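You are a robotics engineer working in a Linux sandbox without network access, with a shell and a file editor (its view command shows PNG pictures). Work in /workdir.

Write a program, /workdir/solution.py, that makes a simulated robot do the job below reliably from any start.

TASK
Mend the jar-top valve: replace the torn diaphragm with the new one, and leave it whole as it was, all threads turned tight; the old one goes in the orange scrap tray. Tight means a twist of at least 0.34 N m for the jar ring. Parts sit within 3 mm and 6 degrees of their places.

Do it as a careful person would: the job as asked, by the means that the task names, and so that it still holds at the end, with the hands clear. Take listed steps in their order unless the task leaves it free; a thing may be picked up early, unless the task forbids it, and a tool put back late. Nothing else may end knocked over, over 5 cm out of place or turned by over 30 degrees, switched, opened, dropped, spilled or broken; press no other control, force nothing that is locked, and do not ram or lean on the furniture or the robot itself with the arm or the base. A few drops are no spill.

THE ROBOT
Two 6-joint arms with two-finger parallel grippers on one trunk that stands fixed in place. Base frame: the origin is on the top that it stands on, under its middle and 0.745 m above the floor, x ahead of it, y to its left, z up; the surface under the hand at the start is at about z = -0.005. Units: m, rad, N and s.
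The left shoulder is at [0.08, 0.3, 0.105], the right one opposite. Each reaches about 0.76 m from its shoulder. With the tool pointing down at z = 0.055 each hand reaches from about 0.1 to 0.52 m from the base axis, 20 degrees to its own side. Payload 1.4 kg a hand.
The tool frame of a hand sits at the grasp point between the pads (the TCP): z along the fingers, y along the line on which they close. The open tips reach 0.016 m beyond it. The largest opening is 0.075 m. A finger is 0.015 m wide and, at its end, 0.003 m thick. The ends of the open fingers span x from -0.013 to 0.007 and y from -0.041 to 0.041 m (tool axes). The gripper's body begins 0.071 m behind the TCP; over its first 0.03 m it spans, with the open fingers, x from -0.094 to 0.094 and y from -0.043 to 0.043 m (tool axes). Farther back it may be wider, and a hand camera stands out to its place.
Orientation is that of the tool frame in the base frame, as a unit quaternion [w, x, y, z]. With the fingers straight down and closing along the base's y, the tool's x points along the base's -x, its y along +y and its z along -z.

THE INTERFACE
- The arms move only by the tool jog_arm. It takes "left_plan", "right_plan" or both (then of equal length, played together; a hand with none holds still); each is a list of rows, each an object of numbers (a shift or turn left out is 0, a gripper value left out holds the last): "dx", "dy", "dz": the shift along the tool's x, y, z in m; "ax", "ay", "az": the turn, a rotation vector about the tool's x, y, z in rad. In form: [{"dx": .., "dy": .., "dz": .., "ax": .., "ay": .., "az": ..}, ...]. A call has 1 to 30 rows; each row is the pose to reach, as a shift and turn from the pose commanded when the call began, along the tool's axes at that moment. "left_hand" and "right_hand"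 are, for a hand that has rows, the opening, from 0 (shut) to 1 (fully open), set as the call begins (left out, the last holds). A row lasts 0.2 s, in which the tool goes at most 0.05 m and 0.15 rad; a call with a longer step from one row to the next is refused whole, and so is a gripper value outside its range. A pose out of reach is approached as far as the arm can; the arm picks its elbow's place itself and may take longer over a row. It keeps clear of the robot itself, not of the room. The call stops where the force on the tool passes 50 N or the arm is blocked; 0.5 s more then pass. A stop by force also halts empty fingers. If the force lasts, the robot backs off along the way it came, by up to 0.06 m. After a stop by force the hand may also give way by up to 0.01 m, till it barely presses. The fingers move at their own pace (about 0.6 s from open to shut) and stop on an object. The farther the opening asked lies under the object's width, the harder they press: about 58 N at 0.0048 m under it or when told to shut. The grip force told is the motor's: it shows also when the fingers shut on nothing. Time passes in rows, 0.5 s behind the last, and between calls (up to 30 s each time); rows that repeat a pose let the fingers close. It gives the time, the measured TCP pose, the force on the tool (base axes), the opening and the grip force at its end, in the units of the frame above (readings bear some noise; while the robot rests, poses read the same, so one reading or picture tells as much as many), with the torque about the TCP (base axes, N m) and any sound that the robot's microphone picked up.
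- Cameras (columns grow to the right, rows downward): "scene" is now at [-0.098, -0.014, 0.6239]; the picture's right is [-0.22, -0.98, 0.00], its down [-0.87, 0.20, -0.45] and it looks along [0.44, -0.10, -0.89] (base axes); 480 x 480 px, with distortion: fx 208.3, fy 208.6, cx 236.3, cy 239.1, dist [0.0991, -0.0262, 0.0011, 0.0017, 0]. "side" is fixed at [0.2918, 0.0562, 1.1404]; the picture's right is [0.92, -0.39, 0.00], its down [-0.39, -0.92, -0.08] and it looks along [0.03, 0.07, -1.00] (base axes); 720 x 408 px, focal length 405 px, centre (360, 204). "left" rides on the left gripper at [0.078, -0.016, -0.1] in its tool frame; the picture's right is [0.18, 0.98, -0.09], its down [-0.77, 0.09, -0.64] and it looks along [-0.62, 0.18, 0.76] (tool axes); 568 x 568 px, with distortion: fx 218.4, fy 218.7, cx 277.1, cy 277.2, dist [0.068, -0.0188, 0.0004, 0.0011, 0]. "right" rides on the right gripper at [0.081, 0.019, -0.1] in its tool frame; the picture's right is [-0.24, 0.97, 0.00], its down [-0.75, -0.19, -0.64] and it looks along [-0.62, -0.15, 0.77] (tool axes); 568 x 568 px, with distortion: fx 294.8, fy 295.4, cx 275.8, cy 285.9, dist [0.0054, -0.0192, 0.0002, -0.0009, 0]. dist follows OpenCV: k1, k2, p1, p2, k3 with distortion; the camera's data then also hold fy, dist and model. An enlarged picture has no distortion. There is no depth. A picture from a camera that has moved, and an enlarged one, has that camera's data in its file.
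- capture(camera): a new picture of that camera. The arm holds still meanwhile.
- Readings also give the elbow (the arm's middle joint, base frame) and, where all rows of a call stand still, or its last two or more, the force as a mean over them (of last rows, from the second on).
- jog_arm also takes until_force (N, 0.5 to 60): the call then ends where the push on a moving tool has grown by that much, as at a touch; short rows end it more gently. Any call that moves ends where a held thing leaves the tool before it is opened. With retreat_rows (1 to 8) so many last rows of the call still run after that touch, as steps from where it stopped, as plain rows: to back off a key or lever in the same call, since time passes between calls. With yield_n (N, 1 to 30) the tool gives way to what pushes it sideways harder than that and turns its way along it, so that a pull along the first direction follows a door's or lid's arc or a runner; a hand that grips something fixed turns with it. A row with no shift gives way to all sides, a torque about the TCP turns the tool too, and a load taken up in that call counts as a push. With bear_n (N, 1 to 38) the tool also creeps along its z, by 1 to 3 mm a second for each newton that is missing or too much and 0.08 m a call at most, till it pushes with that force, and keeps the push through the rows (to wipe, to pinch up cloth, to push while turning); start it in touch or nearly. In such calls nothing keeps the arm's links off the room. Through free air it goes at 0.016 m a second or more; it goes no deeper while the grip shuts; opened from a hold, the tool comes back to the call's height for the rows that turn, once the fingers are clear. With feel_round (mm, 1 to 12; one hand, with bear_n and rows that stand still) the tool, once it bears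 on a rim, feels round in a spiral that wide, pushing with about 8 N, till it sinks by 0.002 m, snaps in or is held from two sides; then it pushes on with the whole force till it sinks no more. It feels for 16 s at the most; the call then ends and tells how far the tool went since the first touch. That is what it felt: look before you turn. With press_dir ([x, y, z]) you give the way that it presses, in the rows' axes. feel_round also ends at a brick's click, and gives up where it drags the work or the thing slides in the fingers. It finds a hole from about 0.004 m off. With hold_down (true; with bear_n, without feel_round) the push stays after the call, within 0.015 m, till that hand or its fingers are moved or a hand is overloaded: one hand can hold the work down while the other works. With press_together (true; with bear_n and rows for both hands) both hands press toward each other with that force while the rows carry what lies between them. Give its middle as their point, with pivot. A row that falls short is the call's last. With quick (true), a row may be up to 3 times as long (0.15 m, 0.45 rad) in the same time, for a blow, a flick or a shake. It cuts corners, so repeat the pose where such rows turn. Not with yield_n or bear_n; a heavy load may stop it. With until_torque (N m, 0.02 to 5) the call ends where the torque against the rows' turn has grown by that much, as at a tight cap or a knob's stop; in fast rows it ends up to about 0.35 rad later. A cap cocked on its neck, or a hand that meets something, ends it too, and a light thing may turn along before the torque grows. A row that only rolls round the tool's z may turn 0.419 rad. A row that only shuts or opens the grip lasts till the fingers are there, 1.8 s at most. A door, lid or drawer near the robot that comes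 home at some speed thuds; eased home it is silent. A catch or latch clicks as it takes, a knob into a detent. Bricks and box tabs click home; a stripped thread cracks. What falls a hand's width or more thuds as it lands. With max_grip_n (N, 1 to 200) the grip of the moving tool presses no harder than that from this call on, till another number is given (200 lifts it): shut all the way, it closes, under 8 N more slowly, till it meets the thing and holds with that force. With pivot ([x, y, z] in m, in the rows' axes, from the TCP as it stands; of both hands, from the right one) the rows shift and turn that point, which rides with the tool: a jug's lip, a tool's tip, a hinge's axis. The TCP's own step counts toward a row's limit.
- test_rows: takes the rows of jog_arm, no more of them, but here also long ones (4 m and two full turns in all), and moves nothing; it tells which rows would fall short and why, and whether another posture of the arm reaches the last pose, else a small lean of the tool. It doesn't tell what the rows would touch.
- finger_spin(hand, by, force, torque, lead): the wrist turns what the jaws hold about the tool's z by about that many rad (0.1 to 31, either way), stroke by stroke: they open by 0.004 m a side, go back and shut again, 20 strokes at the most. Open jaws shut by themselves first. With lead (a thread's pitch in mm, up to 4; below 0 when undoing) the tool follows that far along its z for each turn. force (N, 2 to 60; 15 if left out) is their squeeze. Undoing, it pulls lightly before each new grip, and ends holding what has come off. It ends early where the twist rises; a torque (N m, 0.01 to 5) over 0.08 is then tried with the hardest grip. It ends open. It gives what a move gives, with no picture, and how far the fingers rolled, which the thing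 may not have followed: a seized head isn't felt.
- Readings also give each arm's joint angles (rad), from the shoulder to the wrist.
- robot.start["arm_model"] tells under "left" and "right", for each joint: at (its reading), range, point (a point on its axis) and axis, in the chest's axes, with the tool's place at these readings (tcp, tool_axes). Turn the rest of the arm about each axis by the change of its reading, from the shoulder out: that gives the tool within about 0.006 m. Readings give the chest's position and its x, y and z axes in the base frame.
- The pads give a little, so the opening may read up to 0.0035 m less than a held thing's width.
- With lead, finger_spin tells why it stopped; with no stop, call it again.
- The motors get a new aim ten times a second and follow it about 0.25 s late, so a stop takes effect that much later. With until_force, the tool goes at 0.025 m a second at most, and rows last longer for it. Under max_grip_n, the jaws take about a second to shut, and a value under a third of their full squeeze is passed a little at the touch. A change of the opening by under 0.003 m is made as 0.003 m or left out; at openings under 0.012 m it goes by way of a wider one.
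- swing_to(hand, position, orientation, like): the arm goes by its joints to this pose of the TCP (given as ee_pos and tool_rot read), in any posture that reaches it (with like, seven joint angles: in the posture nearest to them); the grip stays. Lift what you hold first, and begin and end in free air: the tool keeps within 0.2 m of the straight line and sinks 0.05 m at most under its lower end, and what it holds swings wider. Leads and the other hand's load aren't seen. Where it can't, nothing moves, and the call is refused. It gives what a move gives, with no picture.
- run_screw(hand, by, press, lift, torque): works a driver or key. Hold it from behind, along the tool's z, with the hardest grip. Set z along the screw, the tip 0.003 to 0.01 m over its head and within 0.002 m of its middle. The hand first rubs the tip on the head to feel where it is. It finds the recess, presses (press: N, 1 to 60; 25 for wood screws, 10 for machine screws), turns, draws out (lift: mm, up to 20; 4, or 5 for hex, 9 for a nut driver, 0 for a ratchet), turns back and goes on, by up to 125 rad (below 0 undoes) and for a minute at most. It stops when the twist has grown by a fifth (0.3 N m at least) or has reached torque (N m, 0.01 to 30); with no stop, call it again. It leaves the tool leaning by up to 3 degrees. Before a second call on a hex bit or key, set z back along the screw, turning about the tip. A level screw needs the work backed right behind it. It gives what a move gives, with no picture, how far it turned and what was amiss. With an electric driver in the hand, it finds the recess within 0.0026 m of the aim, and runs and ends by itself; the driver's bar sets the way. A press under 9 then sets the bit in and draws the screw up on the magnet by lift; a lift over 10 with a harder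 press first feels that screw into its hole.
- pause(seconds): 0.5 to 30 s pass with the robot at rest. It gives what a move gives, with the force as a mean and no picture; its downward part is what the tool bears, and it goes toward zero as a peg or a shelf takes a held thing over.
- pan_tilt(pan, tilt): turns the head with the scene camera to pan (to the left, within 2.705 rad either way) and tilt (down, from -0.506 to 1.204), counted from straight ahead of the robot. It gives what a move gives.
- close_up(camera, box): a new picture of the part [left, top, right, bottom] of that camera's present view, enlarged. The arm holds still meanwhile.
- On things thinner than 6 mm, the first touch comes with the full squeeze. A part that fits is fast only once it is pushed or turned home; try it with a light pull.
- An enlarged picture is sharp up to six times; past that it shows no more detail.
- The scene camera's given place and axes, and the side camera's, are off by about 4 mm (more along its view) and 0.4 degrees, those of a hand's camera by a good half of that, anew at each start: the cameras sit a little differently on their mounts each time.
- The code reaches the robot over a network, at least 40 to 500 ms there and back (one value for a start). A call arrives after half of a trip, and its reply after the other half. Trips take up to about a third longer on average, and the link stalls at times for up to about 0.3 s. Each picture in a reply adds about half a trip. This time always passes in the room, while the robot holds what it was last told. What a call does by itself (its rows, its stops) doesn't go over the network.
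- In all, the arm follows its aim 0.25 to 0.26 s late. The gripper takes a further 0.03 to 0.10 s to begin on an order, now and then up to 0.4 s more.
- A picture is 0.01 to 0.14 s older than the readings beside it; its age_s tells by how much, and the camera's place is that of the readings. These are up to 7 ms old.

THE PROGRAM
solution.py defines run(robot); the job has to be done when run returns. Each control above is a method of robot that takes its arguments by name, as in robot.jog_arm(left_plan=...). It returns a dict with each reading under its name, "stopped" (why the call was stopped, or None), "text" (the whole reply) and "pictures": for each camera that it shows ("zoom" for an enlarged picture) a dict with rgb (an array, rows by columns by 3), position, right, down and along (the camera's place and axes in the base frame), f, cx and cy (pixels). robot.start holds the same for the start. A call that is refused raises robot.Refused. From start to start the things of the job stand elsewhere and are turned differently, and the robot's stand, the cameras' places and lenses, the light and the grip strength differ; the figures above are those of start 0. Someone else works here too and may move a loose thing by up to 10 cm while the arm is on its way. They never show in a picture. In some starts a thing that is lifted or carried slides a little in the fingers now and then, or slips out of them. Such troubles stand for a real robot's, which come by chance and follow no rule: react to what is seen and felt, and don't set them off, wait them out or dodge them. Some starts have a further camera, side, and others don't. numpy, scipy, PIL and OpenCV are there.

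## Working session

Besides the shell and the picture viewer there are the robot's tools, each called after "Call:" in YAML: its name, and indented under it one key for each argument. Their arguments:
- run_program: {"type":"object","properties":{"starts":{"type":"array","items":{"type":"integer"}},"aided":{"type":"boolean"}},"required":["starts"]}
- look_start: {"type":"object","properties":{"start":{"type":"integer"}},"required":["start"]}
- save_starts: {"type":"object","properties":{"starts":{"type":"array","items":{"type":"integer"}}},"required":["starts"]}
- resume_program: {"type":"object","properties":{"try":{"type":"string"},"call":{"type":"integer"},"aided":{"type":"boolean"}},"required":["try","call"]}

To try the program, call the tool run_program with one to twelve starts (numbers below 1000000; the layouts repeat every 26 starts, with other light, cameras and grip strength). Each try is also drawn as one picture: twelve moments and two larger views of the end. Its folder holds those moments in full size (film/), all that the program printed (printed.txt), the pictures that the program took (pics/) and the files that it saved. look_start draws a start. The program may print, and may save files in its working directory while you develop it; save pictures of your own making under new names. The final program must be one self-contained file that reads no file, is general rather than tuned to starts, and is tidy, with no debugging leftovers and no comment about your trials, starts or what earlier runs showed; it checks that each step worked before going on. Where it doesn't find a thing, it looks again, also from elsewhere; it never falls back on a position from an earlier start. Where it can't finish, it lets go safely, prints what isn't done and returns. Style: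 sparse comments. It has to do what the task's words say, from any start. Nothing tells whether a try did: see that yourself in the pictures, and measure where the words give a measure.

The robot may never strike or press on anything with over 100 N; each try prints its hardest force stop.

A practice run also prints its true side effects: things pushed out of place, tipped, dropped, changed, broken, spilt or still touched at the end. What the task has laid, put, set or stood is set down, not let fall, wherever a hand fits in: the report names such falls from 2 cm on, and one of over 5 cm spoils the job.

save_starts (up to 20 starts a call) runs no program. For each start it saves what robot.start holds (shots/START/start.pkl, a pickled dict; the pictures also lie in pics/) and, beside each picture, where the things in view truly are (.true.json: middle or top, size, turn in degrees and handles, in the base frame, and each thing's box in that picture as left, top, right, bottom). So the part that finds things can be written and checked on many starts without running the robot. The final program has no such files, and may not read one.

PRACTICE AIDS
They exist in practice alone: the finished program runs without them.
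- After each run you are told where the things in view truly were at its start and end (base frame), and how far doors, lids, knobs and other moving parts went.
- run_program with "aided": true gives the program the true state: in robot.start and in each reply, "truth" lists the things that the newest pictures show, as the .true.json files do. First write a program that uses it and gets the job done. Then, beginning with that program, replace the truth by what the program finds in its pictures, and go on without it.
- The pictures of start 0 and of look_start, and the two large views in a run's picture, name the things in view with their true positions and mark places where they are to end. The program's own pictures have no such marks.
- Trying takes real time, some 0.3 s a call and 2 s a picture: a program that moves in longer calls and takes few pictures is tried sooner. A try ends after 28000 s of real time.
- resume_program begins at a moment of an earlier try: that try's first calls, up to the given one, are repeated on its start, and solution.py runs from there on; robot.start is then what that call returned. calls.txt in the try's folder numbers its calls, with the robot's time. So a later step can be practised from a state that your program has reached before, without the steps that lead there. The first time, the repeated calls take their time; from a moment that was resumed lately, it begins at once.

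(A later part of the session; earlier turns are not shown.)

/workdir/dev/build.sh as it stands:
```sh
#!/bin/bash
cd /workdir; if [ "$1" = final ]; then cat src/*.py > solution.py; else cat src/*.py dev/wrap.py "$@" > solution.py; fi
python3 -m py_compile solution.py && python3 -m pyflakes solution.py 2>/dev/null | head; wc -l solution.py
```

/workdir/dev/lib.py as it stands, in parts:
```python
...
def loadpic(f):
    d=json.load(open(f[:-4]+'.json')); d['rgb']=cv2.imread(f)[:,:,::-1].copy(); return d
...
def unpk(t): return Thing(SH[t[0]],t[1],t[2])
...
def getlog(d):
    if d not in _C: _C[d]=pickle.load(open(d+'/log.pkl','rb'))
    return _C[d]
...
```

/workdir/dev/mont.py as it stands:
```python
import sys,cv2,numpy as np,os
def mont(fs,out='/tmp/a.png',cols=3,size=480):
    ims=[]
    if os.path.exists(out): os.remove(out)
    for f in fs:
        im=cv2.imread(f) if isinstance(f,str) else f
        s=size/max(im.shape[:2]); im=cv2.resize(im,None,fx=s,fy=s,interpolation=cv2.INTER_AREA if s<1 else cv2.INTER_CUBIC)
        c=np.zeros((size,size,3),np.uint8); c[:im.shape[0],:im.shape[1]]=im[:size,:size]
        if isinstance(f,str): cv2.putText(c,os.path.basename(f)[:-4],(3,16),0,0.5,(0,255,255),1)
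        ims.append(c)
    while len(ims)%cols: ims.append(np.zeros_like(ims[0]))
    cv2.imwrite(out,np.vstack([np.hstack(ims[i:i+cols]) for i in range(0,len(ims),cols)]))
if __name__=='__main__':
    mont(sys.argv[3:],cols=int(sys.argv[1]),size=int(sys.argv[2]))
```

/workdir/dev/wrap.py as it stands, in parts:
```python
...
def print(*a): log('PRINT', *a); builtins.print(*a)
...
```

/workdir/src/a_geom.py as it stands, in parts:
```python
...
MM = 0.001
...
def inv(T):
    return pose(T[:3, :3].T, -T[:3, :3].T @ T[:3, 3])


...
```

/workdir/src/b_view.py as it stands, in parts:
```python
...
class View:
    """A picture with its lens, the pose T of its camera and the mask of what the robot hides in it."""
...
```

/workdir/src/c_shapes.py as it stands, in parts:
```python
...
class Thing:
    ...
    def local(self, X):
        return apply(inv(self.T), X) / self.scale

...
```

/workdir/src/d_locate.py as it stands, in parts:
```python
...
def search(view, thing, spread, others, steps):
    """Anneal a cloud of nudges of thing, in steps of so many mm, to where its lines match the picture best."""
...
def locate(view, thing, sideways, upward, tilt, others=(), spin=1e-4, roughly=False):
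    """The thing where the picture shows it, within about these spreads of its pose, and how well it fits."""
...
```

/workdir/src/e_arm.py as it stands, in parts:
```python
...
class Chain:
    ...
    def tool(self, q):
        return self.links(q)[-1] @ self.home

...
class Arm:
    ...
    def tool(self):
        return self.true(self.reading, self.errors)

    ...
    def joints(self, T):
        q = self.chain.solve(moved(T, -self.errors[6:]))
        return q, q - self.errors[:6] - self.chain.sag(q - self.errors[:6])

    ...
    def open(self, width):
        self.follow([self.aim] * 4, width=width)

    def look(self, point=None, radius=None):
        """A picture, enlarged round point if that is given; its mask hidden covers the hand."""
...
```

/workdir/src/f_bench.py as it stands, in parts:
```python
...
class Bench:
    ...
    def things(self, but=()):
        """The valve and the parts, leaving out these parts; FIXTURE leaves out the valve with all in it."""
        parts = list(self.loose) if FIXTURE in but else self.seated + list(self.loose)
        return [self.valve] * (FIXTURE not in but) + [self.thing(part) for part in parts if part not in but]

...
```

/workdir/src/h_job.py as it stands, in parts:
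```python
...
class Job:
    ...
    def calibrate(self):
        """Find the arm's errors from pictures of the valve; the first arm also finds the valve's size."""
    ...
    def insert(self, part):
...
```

Call:
run_program:
  starts: [73,74,77,104,1313,2345,40404,777,5150,91234,600613,31337]

```text
start 73: the program ran to its end; ended at 592 s after 388 calls; force stops 0; side effects: none; picture: runs/028_start73/film.png
truly, at the start (base frame, m): new diaphragm middle [0.129, 0.001, 0.005], turned 57.0 degrees; valve bonnet middle [0.337, 0.046, 0.081], turned -94.0 degrees; jar ring middle [0.337, 0.046, 0.057], turned -94.0 degrees; orange scrap tray top [0.223, -0.165, -0.004], turned -106.0 degrees; scrap tray middle [0.223, -0.165, 0.007], turned -106.0 degrees; leaflet middle [0.552, -0.033, 0.124], turned -109.0 degrees
truly, at the end (base frame, m): new diaphragm middle [0.337, 0.046, 0.056], turned 162.0 degrees; valve bonnet middle [0.337, 0.046, 0.081], turned -94.0 degrees; jar ring middle [0.337, 0.046, 0.057], turned 29.0 degrees; torn diaphragm middle [0.224, -0.165, 0.009], turned -139.0 degrees; orange scrap tray top [0.223, -0.165, -0.004], turned -106.0 degrees; scrap tray middle [0.223, -0.165, 0.007], turned -106.0 degrees

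start 74: the program ran to its end; ended at 991 s after 539 calls; force stops 0; side effects: none; picture: runs/028_start74/film.png
truly, at the start (base frame, m): new diaphragm middle [0.094, 0.05, 0.011], turned -14.0 degrees; valve bonnet middle [0.288, 0.191, 0.084], turned -87.0 degrees; jar ring middle [0.288, 0.191, 0.061], turned -87.0 degrees; orange scrap tray top [0.328, -0.122, 0.003], turned -83.0 degrees; leaflet middle [0.534, 0.251, 0.136], turned -76.0 degrees; scrap tray middle [0.328, -0.122, 0.013], turned -83.0 degrees
truly, at the end (base frame, m): new diaphragm middle [0.288, 0.192, 0.059], turned -13.0 degrees; valve bonnet middle [0.288, 0.192, 0.084], turned 102.0 degrees; jar ring middle [0.288, 0.191, 0.061], turned 97.0 degrees; torn diaphragm middle [0.328, -0.122, 0.015], turned 108.0 degrees; orange scrap tray top [0.328, -0.122, 0.003], turned -83.0 degrees; scrap tray middle [0.328, -0.122, 0.013], turned -83.0 degrees; leaflet middle [0.534, 0.251, 0.136], turned -76.0 degrees

start 77: the program ran to its end; ended at 729 s after 474 calls; force stops 0; side effects: none; picture: runs/028_start77/film.png
truly, at the start (base frame, m): new diaphragm middle [0.433, 0.137, 0.009], turned -74.0 degrees; valve bonnet middle [0.347, 0.129, 0.081], turned -105.0 degrees; jar ring middle [0.347, 0.129, 0.058], turned -105.0 degrees; orange scrap tray top [0.293, -0.169, 0.001], turned -117.0 degrees; scrap tray middle [0.293, -0.169, 0.012], turned -117.0 degrees; leaflet middle [0.545, 0.002, 0.13], turned -107.0 degrees
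truly, at the end (base frame, m): new diaphragm middle [0.347, 0.128, 0.057], turned 0.0 degrees; valve bonnet middle [0.348, 0.129, 0.081], turned -105.0 degrees; jar ring middle [0.347, 0.129, 0.058], turned -133.0 degrees; torn diaphragm middle [0.293, -0.17, 0.013], turned 150.0 degrees; orange scrap tray top [0.293, -0.169, 0.001], turned -117.0 degrees; scrap tray middle [0.293, -0.169, 0.012], turned -117.0 degrees

start 104: the program ran to its end; ended at 607 s after 431 calls; force stops 0; side effects: none; picture: runs/028_start104/film.png
truly, at the start (base frame, m): new diaphragm middle [0.082, -0.137, 0.006], turned 171.0 degrees; valve bonnet middle [0.353, 0.129, 0.074], turned -102.0 degrees; jar ring middle [0.353, 0.129, 0.053], turned -16.0 degrees; orange scrap tray top [0.302, -0.168, -0.001], turned -107.0 degrees; scrap tray middle [0.302, -0.168, 0.01], turned -107.0 degrees; leaflet middle [0.644, 0.199, 0.128], turned -119.0 degrees
truly, at the end (base frame, m): new diaphragm middle [0.353, 0.13, 0.051], turned 142.0 degrees; valve bonnet middle [0.354, 0.129, 0.074], turned -103.0 degrees; jar ring middle [0.353, 0.129, 0.052], turned -110.0 degrees; torn diaphragm middle [0.302, -0.167, 0.01], turned -131.0 degrees; orange scrap tray top [0.301, -0.167, -0.001], turned -107.0 degrees; scrap tray middle [0.301, -0.167, 0.01], turned -107.0 degrees; leaflet middle [0.644, 0.199, 0.128], turned -119.0 degrees

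start 1313: the program ran to its end; ended at 662 s after 407 calls; force stops 0; side effects: none; picture: runs/028_start1313/film.png
truly, at the start (base frame, m): new diaphragm middle [0.243, -0.093, 0.003], turned 30.0 degrees; valve bonnet middle [0.256, 0.09, 0.075], turned -105.0 degrees; jar ring middle [0.256, 0.09, 0.053], turned -64.0 degrees; orange scrap tray top [0.194, -0.218, -0.005], turned -100.0 degrees; scrap tray middle [0.194, -0.218, 0.005], turned -100.0 degrees; leaflet middle [0.56, 0.053, 0.123], turned -114.0 degrees
truly, at the end (base frame, m): new diaphragm middle [0.255, 0.09, 0.051], turned 29.0 degrees; valve bonnet middle [0.256, 0.09, 0.075], turned -105.0 degrees; jar ring middle [0.256, 0.09, 0.052], turned -100.0 degrees; torn diaphragm middle [0.196, -0.225, 0.007], turned 180.0 degrees; orange scrap tray top [0.194, -0.223, -0.005], turned -100.0 degrees; scrap tray middle [0.194, -0.223, 0.005], turned -100.0 degrees

start 2345: the program ran to its end; ended at 876 s after 492 calls; force stops 0; side effects: none; picture: runs/028_start2345/film.png
truly, at the start (base frame, m): new diaphragm middle [0.021, -0.113, 0.004], turned -123.0 degrees; valve bonnet middle [0.318, 0.089, 0.077], turned -123.0 degrees; jar ring middle [0.318, 0.089, 0.054], turned -123.0 degrees; orange scrap tray top [0.162, -0.192, -0.004], turned -134.0 degrees; scrap tray middle [0.162, -0.192, 0.006], turned -134.0 degrees; leaflet middle [0.541, 0.036, 0.132], turned -123.0 degrees
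truly, at the end (base frame, m): new diaphragm middle [0.317, 0.089, 0.053], turned -138.0 degrees; valve bonnet middle [0.317, 0.089, 0.077], turned 109.0 degrees; jar ring middle [0.318, 0.089, 0.054], turned -166.0 degrees; torn diaphragm middle [0.164, -0.193, 0.008], turned 163.0 degrees; orange scrap tray top [0.162, -0.192, -0.004], turned -134.0 degrees; scrap tray middle [0.162, -0.192, 0.006], turned -134.0 degrees

start 40404: the program ran to its end; ended at 613 s after 428 calls; force stops 0; side effects: none; picture: runs/028_start40404/film.png
truly, at the start (base frame, m): new diaphragm middle [0.082, -0.137, 0.006], turned 171.0 degrees; valve bonnet middle [0.353, 0.129, 0.074], turned -102.0 degrees; jar ring middle [0.353, 0.129, 0.053], turned -16.0 degrees; orange scrap tray top [0.302, -0.168, -0.001], turned -107.0 degrees; scrap tray middle [0.302, -0.168, 0.01], turned -107.0 degrees; leaflet middle [0.644, 0.199, 0.128], turned -119.0 degrees
truly, at the end (base frame, m): new diaphragm middle [0.353, 0.13, 0.051], turned 137.0 degrees; valve bonnet middle [0.353, 0.129, 0.074], turned -103.0 degrees; jar ring middle [0.353, 0.129, 0.052], turned -111.0 degrees; torn diaphragm middle [0.302, -0.168, 0.01], turned -118.0 degrees; orange scrap tray top [0.302, -0.168, -0.001], turned -107.0 degrees; scrap tray middle [0.302, -0.168, 0.01], turned -107.0 degrees; leaflet middle [0.644, 0.199, 0.128], turned -119.0 degrees

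start 777: the program ran to its end; ended at 616 s after 408 calls; force stops 0; side effects: none; picture: runs/028_start777/film.png
truly, at the start (base frame, m): new diaphragm middle [0.192, 0.084, 0.003], turned 59.0 degrees; valve bonnet middle [0.275, 0.281, 0.069], turned -79.0 degrees; jar ring middle [0.275, 0.281, 0.048], turned -79.0 degrees; orange scrap tray top [0.342, -0.034, -0.005], turned -81.0 degrees; leaflet middle [0.553, 0.323, 0.121], turned -91.0 degrees; scrap tray middle [0.342, -0.034, 0.006], turned -81.0 degrees
truly, at the end (base frame, m): new diaphragm middle [0.275, 0.281, 0.047], turned 104.0 degrees; valve bonnet middle [0.276, 0.28, 0.069], turned -79.0 degrees; jar ring middle [0.275, 0.281, 0.048], turned -119.0 degrees; torn diaphragm middle [0.341, -0.034, 0.006], turned -124.0 degrees; orange scrap tray top [0.342, -0.034, -0.005], turned -81.0 degrees; leaflet middle [0.553, 0.323, 0.121], turned -91.0 degrees; scrap tray middle [0.342, -0.034, 0.006], turned -81.0 degrees

start 5150: the program ran to its end; ended at 814 s after 478 calls; force stops 0; side effects: none; picture: runs/028_start5150/film.png
truly, at the start (base frame, m): new diaphragm middle [0.593, -0.22, 0.006], turned 0.0 degrees; valve bonnet middle [0.294, 0.145, 0.073], turned -86.0 degrees; jar ring middle [0.294, 0.145, 0.052], turned -86.0 degrees; orange scrap tray top [0.306, -0.111, -0.002], turned -2.0 degrees; scrap tray middle [0.306, -0.111, 0.009], turned -2.0 degrees; leaflet middle [0.609, 0.126, 0.125], turned -89.0 degrees
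truly, at the end (base frame, m): new diaphragm middle [0.294, 0.144, 0.051], turned 44.0 degrees; valve bonnet middle [0.293, 0.145, 0.073], turned -86.0 degrees; jar ring middle [0.294, 0.145, 0.052], turned -95.0 degrees; torn diaphragm middle [0.306, -0.112, 0.01], turned -86.0 degrees; orange scrap tray top [0.306, -0.111, -0.002], turned -2.0 degrees; scrap tray middle [0.306, -0.111, 0.009], turned -2.0 degrees; leaflet middle [0.609, 0.126, 0.125], turned -89.0 degrees

start 91234: the program ran to its end; ended at 1493 s after 1405 calls; force stops 0; side effects: none; picture: runs/028_start91234/film.png
truly, at the start (base frame, m): new diaphragm middle [0.082, -0.137, 0.006], turned 171.0 degrees; valve bonnet middle [0.353, 0.129, 0.074], turned -102.0 degrees; jar ring middle [0.353, 0.129, 0.053], turned -16.0 degrees; orange scrap tray top [0.302, -0.168, -0.001], turned -107.0 degrees; scrap tray middle [0.302, -0.168, 0.01], turned -107.0 degrees; leaflet middle [0.644, 0.199, 0.128], turned -119.0 degrees
truly, at the end (base frame, m): new diaphragm middle [0.326, -0.007, 0.006], turned 43.0 degrees; valve spring middle [0.292, 0.212, 0.005], turned -28.0 degrees; valve bonnet middle [0.255, 0.092, 0.021], turned -105.0 degrees; jar ring middle [0.226, 0.177, 0.005], turned 133.0 degrees; torn diaphragm middle [0.303, -0.168, 0.01], turned -175.0 degrees; orange scrap tray top [0.302, -0.168, -0.001], turned -107.0 degrees; scrap tray middle [0.302, -0.168, 0.01], turned -107.0 degrees; leaflet middle [0.644, 0.199, 0.128], turned -119.0 degrees
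Stopped: the new diaphragm does not go home. Not done: bonnet into the valve; jar ring into the valve

start 600613: the program ran to its end; ended at 622 s after 436 calls; force stops 0; side effects: none; picture: runs/028_start600613/film.png
truly, at the start (base frame, m): new diaphragm middle [0.243, -0.093, 0.003], turned 30.0 degrees; valve bonnet middle [0.256, 0.09, 0.075], turned -105.0 degrees; jar ring middle [0.256, 0.09, 0.053], turned -64.0 degrees; orange scrap tray top [0.194, -0.218, -0.005], turned -100.0 degrees; scrap tray middle [0.194, -0.218, 0.005], turned -100.0 degrees; leaflet middle [0.56, 0.053, 0.123], turned -114.0 degrees
truly, at the end (base frame, m): new diaphragm middle [0.256, 0.09, 0.051], turned 29.0 degrees; valve bonnet middle [0.255, 0.091, 0.075], turned -109.0 degrees; jar ring middle [0.256, 0.09, 0.052], turned -59.0 degrees; torn diaphragm middle [0.195, -0.219, 0.007], turned 180.0 degrees; orange scrap tray top [0.194, -0.218, -0.005], turned -100.0 degrees; scrap tray middle [0.194, -0.218, 0.005], turned -100.0 degrees

start 31337: the program ran to its end; ended at 725 s after 433 calls; force stops 0; side effects: none; picture: runs/028_start31337/film.png
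truly, at the start (base frame, m): new diaphragm middle [0.274, 0.126, 0.008], turned 90.0 degrees; valve bonnet middle [0.302, 0.064, 0.075], turned -120.0 degrees; jar ring middle [0.302, 0.064, 0.054], turned -120.0 degrees; orange scrap tray top [0.225, -0.176, 0.0], turned 156.0 degrees; scrap tray middle [0.225, -0.176, 0.011], turned 156.0 degrees; leaflet middle [0.53, 0.003, 0.137], turned -123.0 degrees
truly, at the end (base frame, m): new diaphragm middle [0.302, 0.064, 0.052], turned 29.0 degrees; valve bonnet middle [0.302, 0.064, 0.075], turned -120.0 degrees; jar ring middle [0.302, 0.064, 0.054], turned -157.0 degrees; torn diaphragm middle [0.226, -0.174, 0.012], turned -107.0 degrees; orange scrap tray top [0.225, -0.175, 0.0], turned 156.0 degrees; scrap tray middle [0.225, -0.175, 0.011], turned 156.0 degrees
```

View /workdir/runs/028_start91234/film.png

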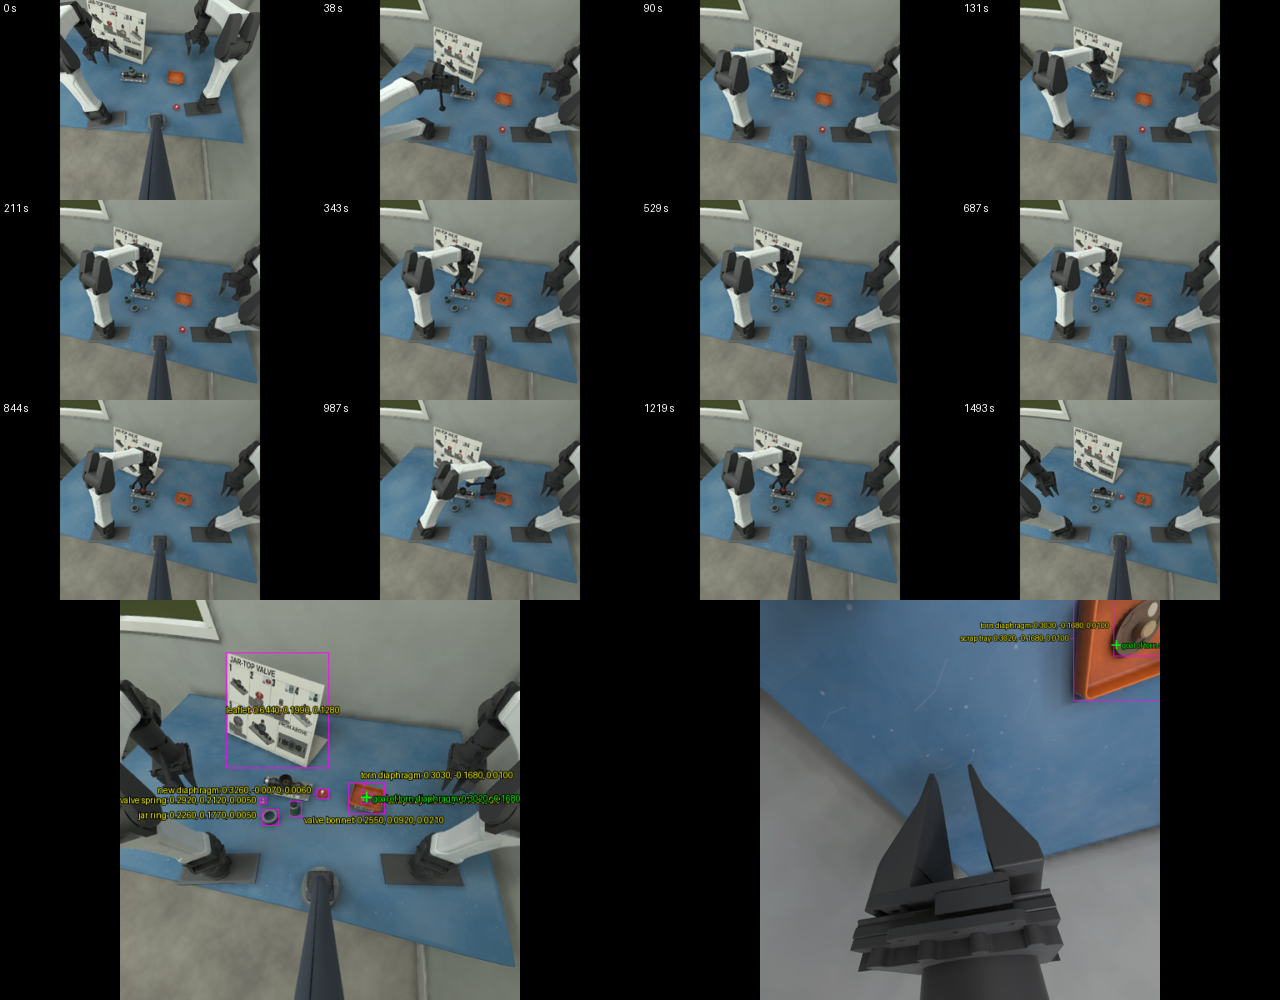

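```bash
cd /workdir && dev/build.sh; ls runs/028_start91234; ls runs/028_start91234/pics | wc -l; ls runs/028_start91234/pics | head -5;  ls runs/028_start91234/pics | tail -3; cat dev/wrap.py | head -90; cat dev/pics.py
```

```text
1870 solution.py
calls.txt
film
film.png
pics
printed.txt
solution.py
1008
000_left.json
000_left.png
000_right.json
000_right.png
000_scene.json
992_zoom.png
995_zoom.json
995_zoom.png


# ======== development logging ========
import builtins, pickle, traceback, time, copy
_out = open('out.txt', 'w'); _calls = []; _fits = []; _state = {}
np.set_printoptions(precision=1, suppress=True, linewidth=200)
def heading(tool): return np.arctan2(-tool[0, 1], tool[1, 1])
def log(*a): builtins.print(f'[{len(_calls)}]', *a, file=_out, flush=True)
def print(*a): log('PRINT', *a); builtins.print(*a)
_call = Link.call
def _logged_call(self, name, **kw):
    r = _call(self, name, **kw)
    _calls.append((name, {k: v for k, v in kw.items() if 'plan' not in k}, {k: v for k, v in r.items() if k not in ('pictures',)}))
    if r.get('stopped') or r.get('heard') or 'out of reach' in r['text']: log('!!', name, r.get('stopped'), r.get('heard'), 'REACH' if 'out of reach' in r['text'] else '')
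    for p in r['pictures'].values(): p['call'] = len(_calls); p['truth'] = r.get('truth')
    return r
Link.call = _logged_call
_vinit = View.__init__
def _view_init(self, p): _vinit(self, p); self.call = p.get('call', 0); self.truth = p.get('truth')
View.__init__ = _view_init
_NAMES = {id(FIXTURE): 'fix', id(TORN.shape): 'dia', id(RING.shape): 'ring', id(BONNET.shape): 'bonnet', id(SPRING.shape): 'spring'}
def _pk(t): return (_NAMES[id(t.shape)], t.T.copy(), t.scale)
_locate = locate
def locate(view, thing, a, b, c, others=(), **kw):
    t0 = time.time(); r = _locate(view, thing, a, b, c, others, **kw); who = [f.name for f in traceback.extract_stack()[:-1] if f.name[0] != '<'][-1]
    _fits.append((who, view.call, view.T.copy(), np.packbits(view.hidden), _pk(thing), (a, b, c), [_pk(t) for t in others], kw, _pk(r[0]), r[1]))
    if who not in ('identify', 'find_valve'):
        job = _state['job']; v = job.bench.valve; n = _NAMES[id(thing.shape)]; extra = ''
        if n != 'fix':
            extra = f' rel {(r[0].middle - v.T[:3, 3]) / MM} low {v.local(r[0].point(0))} lean {np.degrees(lean(r[0].T)):.1f}'
            ts = [t for t in view.truth or [] if n in t['name'].replace('spring', 'spring' if n == 'spring' else '')]
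            if ts and 'origin' in _state:
                es = [(r[0].middle - v.T[:3, 3] - (np.array(t['centre']) - _state['origin'])) / MM for t in ts]; i = np.argmin(norm(np.array(es)))
                extra += f' ERR {es[i]} tilt {ts[i].get("tilt")}'
        log(f'  fit#{len(_fits) - 1} {who} {n} q={r[1]:.2f} d {(r[0].middle - thing.middle) / MM} dt {np.degrees(norm(swing(thing.T[:3, 2], r[0].T[:3, 2]))):.1f}{extra}')
    return r
def _trace(cls, name, after=None):
    f = getattr(cls, name)
    def g(self, *a, **k):
        if cls is Job: _state['job'] = self
        if not after: log('>', name, *[getattr(x, 'name', getattr(x, 'side', x if isinstance(x, str) else np.array(x) / MM if np.shape(x) == (3,) else '')) for x in a])
        t0 = time.process_time()
        try: r = f(self, *a, **k)
        except Trouble as e:
            if not getattr(e, 'told', 0): log('TROUBLE in', name, e); e.told = 1
            raise
        if after: log('<', name, after(self, r, *a), f'({time.process_time() - t0:.1f}s)' if time.process_time() - t0 > 1 else '')
        return r
    setattr(cls, name, g)
for _n in 'prepare bring pick set_down insert unscrew screw_on find find_tray use recover pinch'.split():
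    if hasattr(Job, _n): _trace(Job, _n)
def _armstate(s, r=None, *a):
    d, w = gap(s.aim, s.tool)
    return f'{s.side[0]} at {s.tool[:3, 3] / MM} h {np.degrees(heading(s.tool)):.0f} lean {180 - np.degrees(lean(s.tool)):.0f} err {d / MM} {np.degrees(w)} F {np.array(s.read("force"))} Mz {s.read("moment")[2]} w {s.width / MM:.1f}'
_trace(Arm, 'follow', _armstate)
_trace(Job, 'calibrate', lambda s, r: f'{np.degrees(s.arm.errors[:6])} {s.arm.errors[6:] / MM} scale {s.bench.valve.scale / MM:.4f} true {_state.get("scale")}')
_trace(Job, 'plan', lambda s, r, *a: r and f'{r[0].side} h {np.degrees(heading(r[1])):.0f} lean {180 - np.degrees(lean(r[1])):.0f} {r[2] if isinstance(r[2], str) else r[2] / MM} {r[3:]}')
_trace(Bench, 'identify', lambda s, r, v, part, p: f'{part.name} {r[0].middle / MM} lean {np.degrees(lean(r[0].T)):.0f} q={r[1]:.2f}')
_run = run
def run(robot):
    t = {t['name']: t for t in robot.start.get('truth') or []}
    if 'leaflet' in t and 'valve bonnet' in t:
        z = t['leaflet']['foot_top_z'][0]; _state['origin'] = np.r_[t['valve bonnet']['centre'][:2], z]; _state['scale'] = round((t['valve bonnet']['foot_top_z'][1] - z) / .1107, 4)
    try: _run(robot)
    except Exception: log('CRASH', traceback.format_exc()); raise
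    finally: pickle.dump(dict(robot.start), open('start.pkl', 'wb')); log('END time', _calls[-1][2].get('time_s'), 'cpu', round(time.process_time())); pickle.dump((_calls, _fits), open('log.pkl', 'wb'))
import sys; sys.path.insert(0,'/workdir/dev')
from lib import *
d=sys.argv[1]; calls,_=getlog(d); ims=[]
a,b=map(int,sys.argv[2:4])
for i in range(a,b+1):
    if calls[i-1][0] in('capture','close_up'):
        im=cv2.resize(cv2.imread(picof(d,i)),(400,400)); cv2.putText(im,str(i),(3,28),0,1,(0,255,0),2); ims.append(im)
mont(ims,cols=min(5,len(ims)),size=300)
```

Call:
run_program:
  starts: [91234,74,2345]
  aided: true

```text
start 91234: the program ran to its end; ended at 624 s after 417 calls; force stops 0; side effects: none; picture: runs/029_start91234/film.png
truly, at the start (base frame, m): new diaphragm middle [0.082, -0.137, 0.006], turned 171.0 degrees; valve bonnet middle [0.353, 0.129, 0.074], turned -102.0 degrees; jar ring middle [0.353, 0.129, 0.053], turned -16.0 degrees; orange scrap tray top [0.302, -0.168, -0.001], turned -107.0 degrees; scrap tray middle [0.302, -0.168, 0.01], turned -107.0 degrees; leaflet middle [0.644, 0.199, 0.128], turned -119.0 degrees
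truly, at the end (base frame, m): new diaphragm middle [0.354, 0.129, 0.051], turned 141.0 degrees; valve bonnet middle [0.353, 0.13, 0.074], turned -103.0 degrees; jar ring middle [0.353, 0.129, 0.052], turned -110.0 degrees; torn diaphragm middle [0.303, -0.168, 0.01], turned -116.0 degrees; orange scrap tray top [0.302, -0.168, -0.001], turned -107.0 degrees; scrap tray middle [0.302, -0.168, 0.01], turned -107.0 degrees; leaflet middle [0.644, 0.199, 0.128], turned -119.0 degrees

start 74: the program ran to its end; ended at 689 s after 456 calls; force stops 0; side effects: none; picture: runs/029_start74/film.png
truly, at the start (base frame, m): new diaphragm middle [0.094, 0.05, 0.011], turned -14.0 degrees; valve bonnet middle [0.288, 0.191, 0.084], turned -87.0 degrees; jar ring middle [0.288, 0.191, 0.061], turned -87.0 degrees; orange scrap tray top [0.328, -0.122, 0.003], turned -83.0 degrees; leaflet middle [0.534, 0.251, 0.136], turned -76.0 degrees; scrap tray middle [0.328, -0.122, 0.013], turned -83.0 degrees
truly, at the end (base frame, m): new diaphragm middle [0.289, 0.191, 0.059], turned 2.0 degrees; valve bonnet middle [0.288, 0.191, 0.084], turned -88.0 degrees; jar ring middle [0.288, 0.191, 0.061], turned -130.0 degrees; torn diaphragm middle [0.328, -0.121, 0.015], turned -161.0 degrees; orange scrap tray top [0.328, -0.122, 0.003], turned -83.0 degrees; scrap tray middle [0.328, -0.122, 0.013], turned -83.0 degrees; leaflet middle [0.534, 0.251, 0.136], turned -76.0 degrees

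start 2345: the program ran to its end; ended at 680 s after 412 calls; force stops 0; side effects: none; picture: runs/029_start2345/film.png
truly, at the start (base frame, m): new diaphragm middle [0.021, -0.113, 0.004], turned -123.0 degrees; valve bonnet middle [0.318, 0.089, 0.077], turned -123.0 degrees; jar ring middle [0.318, 0.089, 0.054], turned -123.0 degrees; orange scrap tray top [0.162, -0.192, -0.004], turned -134.0 degrees; scrap tray middle [0.162, -0.192, 0.006], turned -134.0 degrees; leaflet middle [0.541, 0.036, 0.132], turned -123.0 degrees
truly, at the end (base frame, m): new diaphragm middle [0.317, 0.089, 0.053], turned -142.0 degrees; valve bonnet middle [0.318, 0.088, 0.077], turned -122.0 degrees; jar ring middle [0.318, 0.089, 0.054], turned -178.0 degrees; torn diaphragm middle [0.164, -0.193, 0.008], turned 176.0 degrees; orange scrap tray top [0.162, -0.192, -0.004], turned -134.0 degrees; scrap tray middle [0.162, -0.192, 0.006], turned -134.0 degrees
```

```bash
cd /workdir && cat dev/lib.py | head -40; cat > dev/rp.py <<'E'
import sys,glob,re,cv2,numpy as np
d=sys.argv[1]; a,b=map(int,sys.argv[2:4]); step=int(sys.argv[4]) if len(sys.argv)>4 else 1; size=int(sys.argv[5]) if len(sys.argv)>5 else 200
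fs=sorted((int(re.search(r'(\d+)_\w+\.png',f).group(1)),f) for f in glob.glob(d+'/pics/*.png'))
fs=[(n,f) for n,f in fs if a<=n<=b][::step]; ims=[]
for n,f in fs:
    im=cv2.resize(cv2.imread(f),(size,size),interpolation=cv2.INTER_AREA); cv2.putText(im,str(n),(3,18),0,.6,(0,255,0),2); ims.append(im)
c=min(len(ims),1600//size)
while len(ims)%c: ims.append(ims[0]*0)
cv2.imwrite('/tmp/a.png',np.vstack([np.hstack(ims[i:i+c]) for i in range(0,len(ims),c)])); print(len(fs))
E
python3 dev/rp.py runs/028_start91234 150 420 2 200; sed -n '1,3p;200,204p' runs/028_start91234/calls.txt; head -c 600 runs/028_start91234/pics/995_zoom.json
```

```text
import glob,json,pickle,re,os,sys,time
exec(''.join(open(f).read() for f in sorted(glob.glob('/workdir/src/*.py'))))
from mont import mont
np.set_printoptions(precision=2,suppress=True,linewidth=170)
def loadpic(f):
    d=json.load(open(f[:-4]+'.json')); d['rgb']=cv2.imread(f)[:,:,::-1].copy(); return d
def loadrun(d):
    """list of (call name, kw, readings, View or None)"""
    L,st=pickle.load(open(d+'/log.pkl','rb'))
    fs=[f for f in sorted(glob.glob(d+'/pics/*.png'),key=lambda f:int(os.path.basename(f).split('_')[0])) if not os.path.basename(f).startswith('000')]
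    n=sum(1 for l in L if l[0] in('capture','close_up')); fs=fs[len(fs)-n:]
    out=[]
    for l in L:
        v=None
        if l[0] in('capture','close_up'):
            f=fs.pop(0); v=View(loadpic(f)); v.file=f
        out.append((l[0],l[1],l[2],v))
    return out,st
def toolpose(r,side):
    w,x,y,z=r[side+'_tool_rot']; return pose(Rotation.from_quat([x,y,z,w]).as_matrix(),r[side+'_ee_pos'])
def truth(r): return {t['name']:t for t in r['truth']}
def draw(v,pts,scale=1,col=(0,255,255),im=None):
    if im is None: im=cv2.resize(v.rgb[:,:,::-1].astype(np.uint8),None,fx=scale,fy=scale,interpolation=cv2.INTER_CUBIC)
    for u in (v.project(pts)+0.5)*scale-0.5: cv2.circle(im,(int(u[0]*16),int(u[1]*16)),14,col,-1,cv2.LINE_AA,4)
    return im

if os.path.exists('/tmp/a.png'): os.remove('/tmp/a.png')
SH={'fix':FIXTURE,'dia':TORN.shape,'ring':RING.shape,'bonnet':BONNET.shape,'spring':SPRING.shape}
def unpk(t): return Thing(SH[t[0]],t[1],t[2])
_C={}
def getlog(d):
    if d not in _C: _C[d]=pickle.load(open(d+'/log.pkl','rb'))
    return _C[d]
def getfit(d,i):
    calls,fits=getlog(d)
    who,call,T,hid,thing,spreads,others,kw,res,q=fits[i]
    f=picof(d,call)
    v=View(loadpic(f)); v.T=T; v.hidden=np.unpackbits(hid)[:v.width*v.height].reshape(v.height,v.width)>0; v.file=f; v.reply=calls[call-1][2]
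    return v,unpk(thing),spreads,[unpk(t) for t in others],kw,unpk(res),q
def showfit(v,res,others=(),prior=None,scale=1,label=''):
44
1 1.2 s pan_tilt
2 1.3 s capture
3 3.8 s jog_arm
200 342.6 s jog_arm
201 343.4 s jog_arm
202 344.4 s jog_arm
203 345.2 s jog_arm
204 346.0 s jog_arm
{"position": [0.2785, 0.2756, 0.132], "right": [-0.0302, 0.9945, -0.1007], "down": [0.6328, 0.097, 0.7682], "along": [0.7737, -0.0406, -0.6322], "f": 1186.7, "cx": 247.2, "cy": 450.8, "age_s": 0.022}
```

View /tmp/a.png

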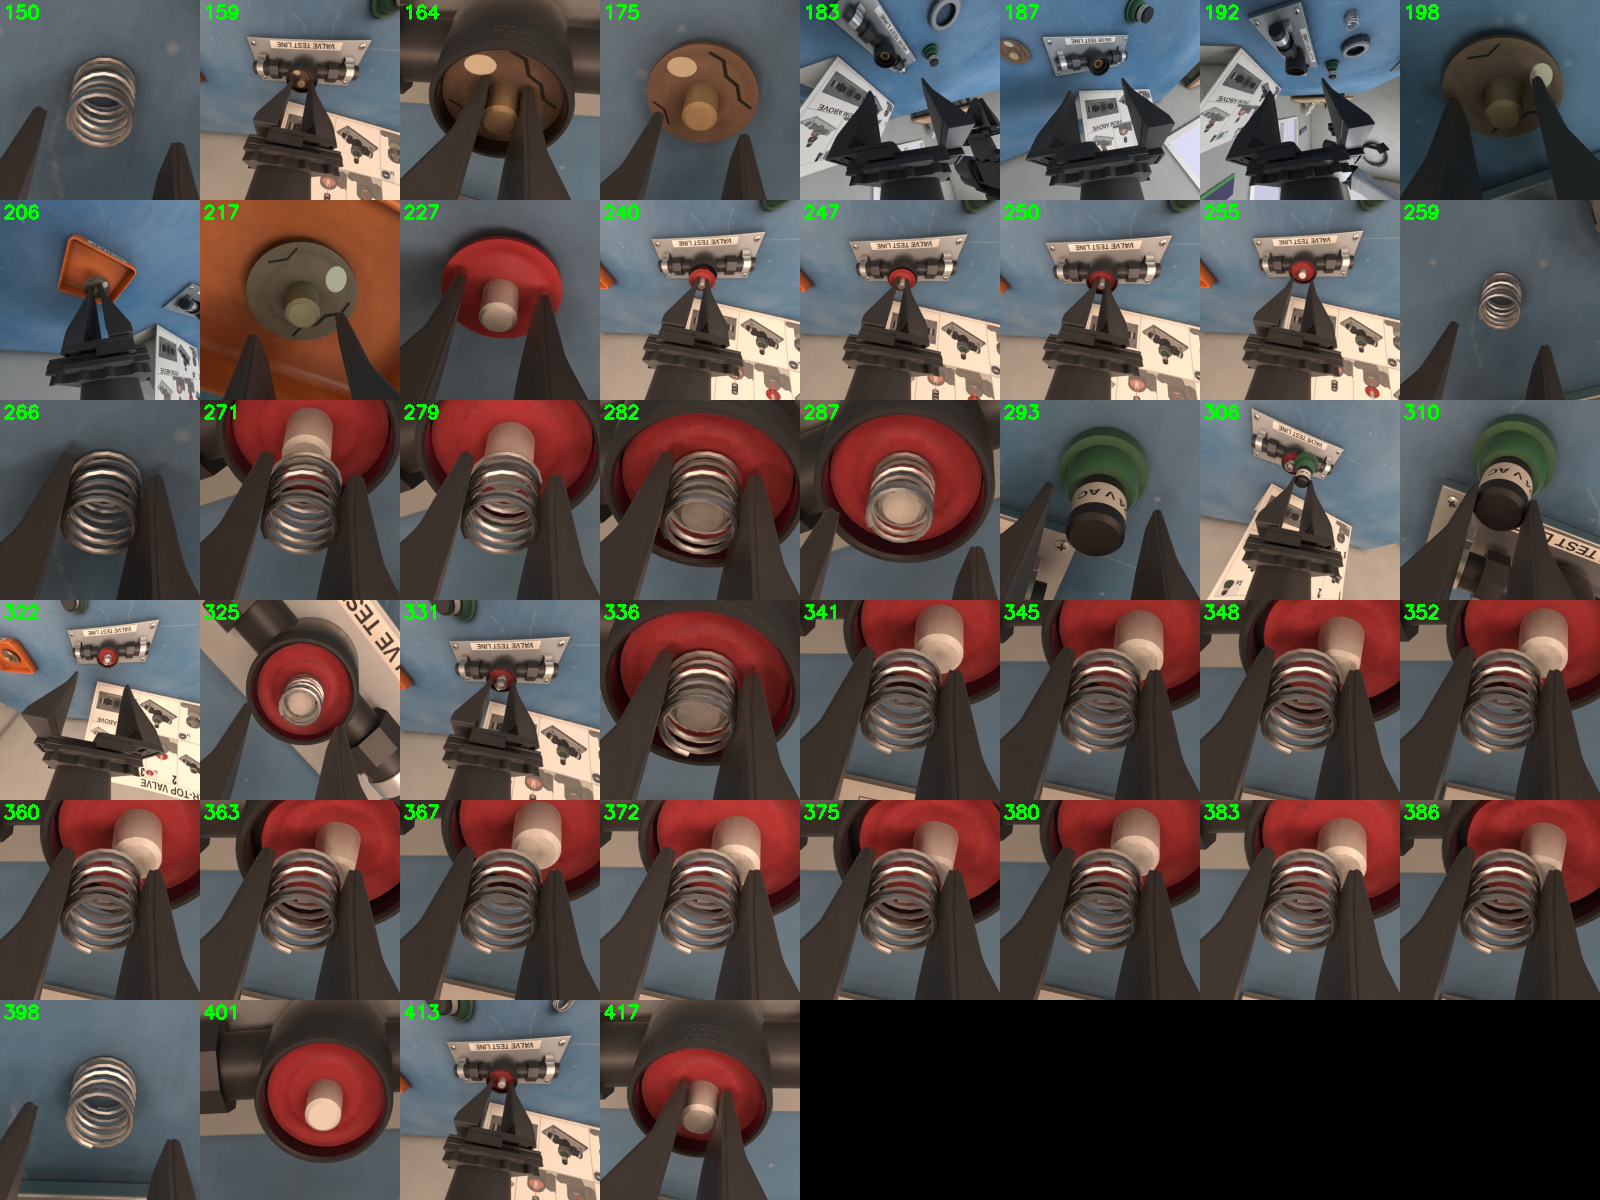

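```bash
cd /workdir && ls runs/028_start91234/pics | grep png | sort -n | head -32 | tr '\n' ' '; ls runs/028_start91234/pics | grep png | sort -n | awk -F_ '$1>283 && $1<345' | tr '\n' ' '; cat > dev/t_valve.py <<'E'
import sys; sys.path.insert(0,'/workdir/dev')
from lib import *
d,startdir=sys.argv[1:3]; last=int(sys.argv[3])
class R: start=pickle.load(open(startdir+'/start.pkl','rb'))
job=Job(R); arm=job.arms[0]; link=job.link; bench=job.bench
fs=sorted((int(re.search(r'(\d+)_\w+\.png',f).group(1)),f) for f in glob.glob(d+'/pics/*.png'))
m0=arm.mount.copy()
def setpose(v):
    T=v.T@inv(m0); x,y,z,w=Rotation.from_matrix(T[:3,:3]).as_quat(); link.now['left_tool_rot']=[w,x,y,z]; link.now['left_ee_pos']=T[:3,3]
calls,fits=getlog(startdir)
bench.valve=unpk([f for f in fits if f[0]=='calibrate'][0][4])
lefts=[(n,f) for n,f in fs if 'left' in f and n>0]
zoom=[(n,f) for n,f in fs if n<lefts[0][0]][-1]
cur={}
def nxt(f): cur['f']=f; setpose(View(loadpic(f)))
link.capture=lambda c: View(loadpic(cur['f'])); link.close_up=lambda *a: View(loadpic(cur['f']))
nxt(zoom[1]); it=iter(lefts)
job.arm=arm; job.face=lambda *a: (nxt(next(it)[1]),True)[1]
job.calibrate(); print(np.degrees(arm.errors[:6]),arm.errors[6:]/MM,bench.valve.scale)
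v0=bench.valve; link.now['left_grip_width']=0.03
for n,f in it:
    if n>last: break
    nxt(f); view=arm.look(); o=bench.things()[1:2]
    a,qa=locate(view,bench.valve,0.0015,0.0015,0.005,o,spin=0.005)
    b,qb=locate(view,v0,0.008,0.005,0.02,o,spin=0.02)
    print(n,'track',v0.local(a.middle)-[0,0,30.75],round(qa,2),'wide',v0.local(b.middle)-[0,0,30.75],round(qb,2),'tool',arm.tool[:3,3]/MM,np.degrees(arm.joints(arm.tool)[1]).round())
    if qa>.3: bench.valve=a
E
python3 dev/t_valve.py runs/028_start91234 runs/029_start91234 400
```

```text
000_left.png 000_right.png 000_scene.png 000_side.png 002_scene.png 007_scene.png 008_zoom.png 009_scene.png 010_scene.png 011_zoom.png 012_zoom.png 013_zoom.png 017_left.png 019_left.png 022_left.png 024_left.png 027_left.png 030_left.png 035_left.png 036_zoom.png 091_zoom.png 095_zoom.png 103_zoom.png 105_left.png 113_left.png 114_zoom.png 117_zoom.png 121_zoom.png 129_zoom.png 131_left.png 135_left.png 136_zoom.png 286_left.png 287_zoom.png 289_zoom.png 293_zoom.png 298_zoom.png 306_left.png 307_zoom.png 310_zoom.png 320_zoom.png 322_left.png 323_zoom.png 325_zoom.png 327_zoom.png 331_left.png 332_zoom.png 336_zoom.png 340_left.png 341_zoom.png 344_left.png [ 0.27 -0.53 -0.33  0.25 -0.78 -1.46] [-4.3   2.39 -1.27] 0.0009391463647182535
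30 track [ 1.16 -0.38 -0.19] 0.7 wide [ 1.18 -0.42 -0.19] 0.7 tool [344.56 130.33  92.58] [30. -2. 10. -9.  1.  2.]
35 track [ 0.75 -0.16 -0.43] 0.69 wide [ 0.77 -0.18 -0.43] 0.69 tool [345.15 129.09  63.83] [ 30.  -2.  15. -16.   1.   2.]
105 track [-0.27  0.14 -0.05] 0.73 wide [-0.25  0.19 -0.02] 0.73 tool [348.33 128.58 129.76] [28. -1.  0. -0.  1. 20.]
113 track [ 0.46 -0.11 -0.46] 0.72 wide [ 0.5  -0.11 -0.49] 0.73 tool [345.62 130.07  94.25] [28. -3. 10. -9.  1. 20.]
131 track [ 0.8  -0.15 -0.49] 0.72 wide [ 0.73 -0.14 -0.53] 0.73 tool [346.36 129.73  95.72] [ 32.  -2.   9.  -9.   1. -12.]
135 track [ 1.59 -0.1  -0.38] 0.73 wide [ 1.56 -0.11 -0.4 ] 0.73 tool [345.38 128.85  68.14] [ 32.  -2.  14. -15.   1. -12.]
153 track [ 0.07 -0.03 -0.35] 0.74 wide [ 0.09 -0.03 -0.35] 0.74 tool [345.98 129.55  89.15] [ 30.  -2.  10. -10.   1.   6.]
159 track [ 0.63 -0.05 -0.59] 0.73 wide [ 0.68 -0.06 -0.59] 0.73 tool [346.59 129.93  65.93] [ 29.  -2.  15. -15.   1.   6.]
240 track [ 0.27 -0.06 -0.3 ] 0.75 wide [ 0.24 -0.06 -0.3 ] 0.74 tool [345.86 129.8   84.56] [ 30.  -2.  11. -11.   2.   3.]
247 track [ 0.39 -0.08 -0.28] 0.71 wide [ 0.4  -0.08 -0.28] 0.71 tool [344.89 130.18  74.55] [ 30.  -2.  13. -13.   2.   3.]
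250 track [ 0.98 -0.21 -0.31] 0.73 wide [ 0.99 -0.21 -0.31] 0.73 tool [345.53 129.18  63.07] [ 30.  -2.  15. -16.   2.   3.]
255 track [-0.03 -0.11  0.09] 0.73 wide [-0.04 -0.11  0.1 ] 0.73 tool [346.39 130.27  90.69] [30. -2.  9. -9.  2.  2.]
270 track [-0.09  0.41 -0.27] 0.74 wide [-0.14  0.44 -0.32] 0.74 tool [346.3  131.65  88.91] [ 32.  -3.  11. -11.   1. -17.]
278 track [-0.05  0.18  0.07] 0.73 wide [-0.05  0.17  0.08] 0.73 tool [345.78 131.1   82.78] [ 32.  -2.  12. -11.   1. -17.]
281 track [-0.3   0.74 -0.29] 0.72 wide [-0.3   0.74 -0.3 ] 0.72 tool [345.49 131.85  67.24] [ 32.  -2.  16. -15.   1. -17.]
286 track [0.21 0.05 0.14] 0.73 wide [0.22 0.04 0.16] 0.73 tool [345.69 131.83  96.14] [ 32.  -3.   9.  -8.   1. -17.]
306 track [ 3.91  0.48 -0.14] 0.69 wide [ 3.94  0.51 -0.16] 0.69 tool [346.05 144.17 118.11] [26. -3.  5. -3.  3. 21.]
322 track [ 6.08  0.52 -0.19] 0.41 wide [-0.92  0.49 -0.02] 0.72 tool [336.99 132.17 148.76] [30. -9.  5. -4.  1.  1.]
331 track [ 8.24 -0.42 -0.65] 0.41 wide [ 1.47 -0.48 -0.28] 0.73 tool [345.14 131.18  69.77] [ 29.  -2.  14. -15.  -0.   2.]
340 track [ 8.19 -0.26 -0.08] 0.4 wide [ 1.23 -0.21 -0.09] 0.72 tool [342.08 122.69  87.38] [ 32.  -3.  12. -12.   3.   5.]
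344 track [ 8.   -0.37  0.08] 0.4 wide [ 1.04 -0.33  0.1 ] 0.72 tool [342.61 122.77  84.32] [ 32.  -2.  11. -11.   2.   4.]
347 track [ 7.86 -0.09 -0.94] 0.41 wide [ 0.94 -0.04 -0.93] 0.73 tool [343.36 122.62  78.25] [ 32.  -2.  13. -13.   2.   4.]
351 track [ 6.97 -0.03 -0.32] 0.41 wide [-0.05 -0.   -0.31] 0.75 tool [343.29 122.79  85.55] [ 31.  -2.  10. -11.   2.   4.]
358 track [ 7.49 -0.11 -0.23] 0.42 wide [ 0.51 -0.09 -0.25] 0.73 tool [343.94 123.54  84.57] [ 31.  -1.  10. -11.   2.   4.]
362 track [ 7.15  0.26 -0.97] 0.39 wide [ 0.13  0.3  -0.9 ] 0.72 tool [342.99 124.76  78.08] [ 31.  -2.  13. -13.   2.   4.]
366 track [ 6.64  0.12 -0.17] 0.41 wide [-0.38  0.13  0.06] 0.74 tool [344.48 124.52  88.57] [ 31.  -1.   9. -10.   2.   4.]
371 track [ 6.99 -0.09 -0.49] 0.41 wide [-0.02 -0.08 -0.42] 0.73 tool [343.38 124.66  83.06] [ 31.  -1.  10. -11.   2.   4.]
374 track [ 7.56  0.01 -1.17] 0.4 wide [ 0.61  0.03 -1.01] 0.72 tool [343.36 124.81  77.95] [ 31.  -2.  12. -13.   2.   4.]
379 track [ 8.45 -0.64 -0.46] 0.4 wide [ 1.44 -0.61 -0.24] 0.73 tool [343.02 123.35  86.46] [31. -1.  9. -9.  2.  4.]
382 track [ 9.11 -0.58 -0.29] 0.41 wide [ 2.06 -0.55 -0.17] 0.73 tool [342.3  121.96  83.03] [ 31.  -1.  10. -10.   2.   4.]
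385 track [ 8.52 -0.06 -1.02] 0.41 wide [ 1.45  0.02 -1.02] 0.73 tool [342.51 121.8   77.87] [ 31.  -1.  12. -12.   2.   4.]
400 track [ 7.75 -0.04 -0.28] 0.42 wide [ 0.41 -0.05 -0.05] 0.72 tool [335.13 131.02 146.32] [31. -9.  6. -4.  1.  1.]
```

```bash
cd /workdir && python3 dev/rp.py runs/028_start91234 289 323 1 400
```

```text
9
```

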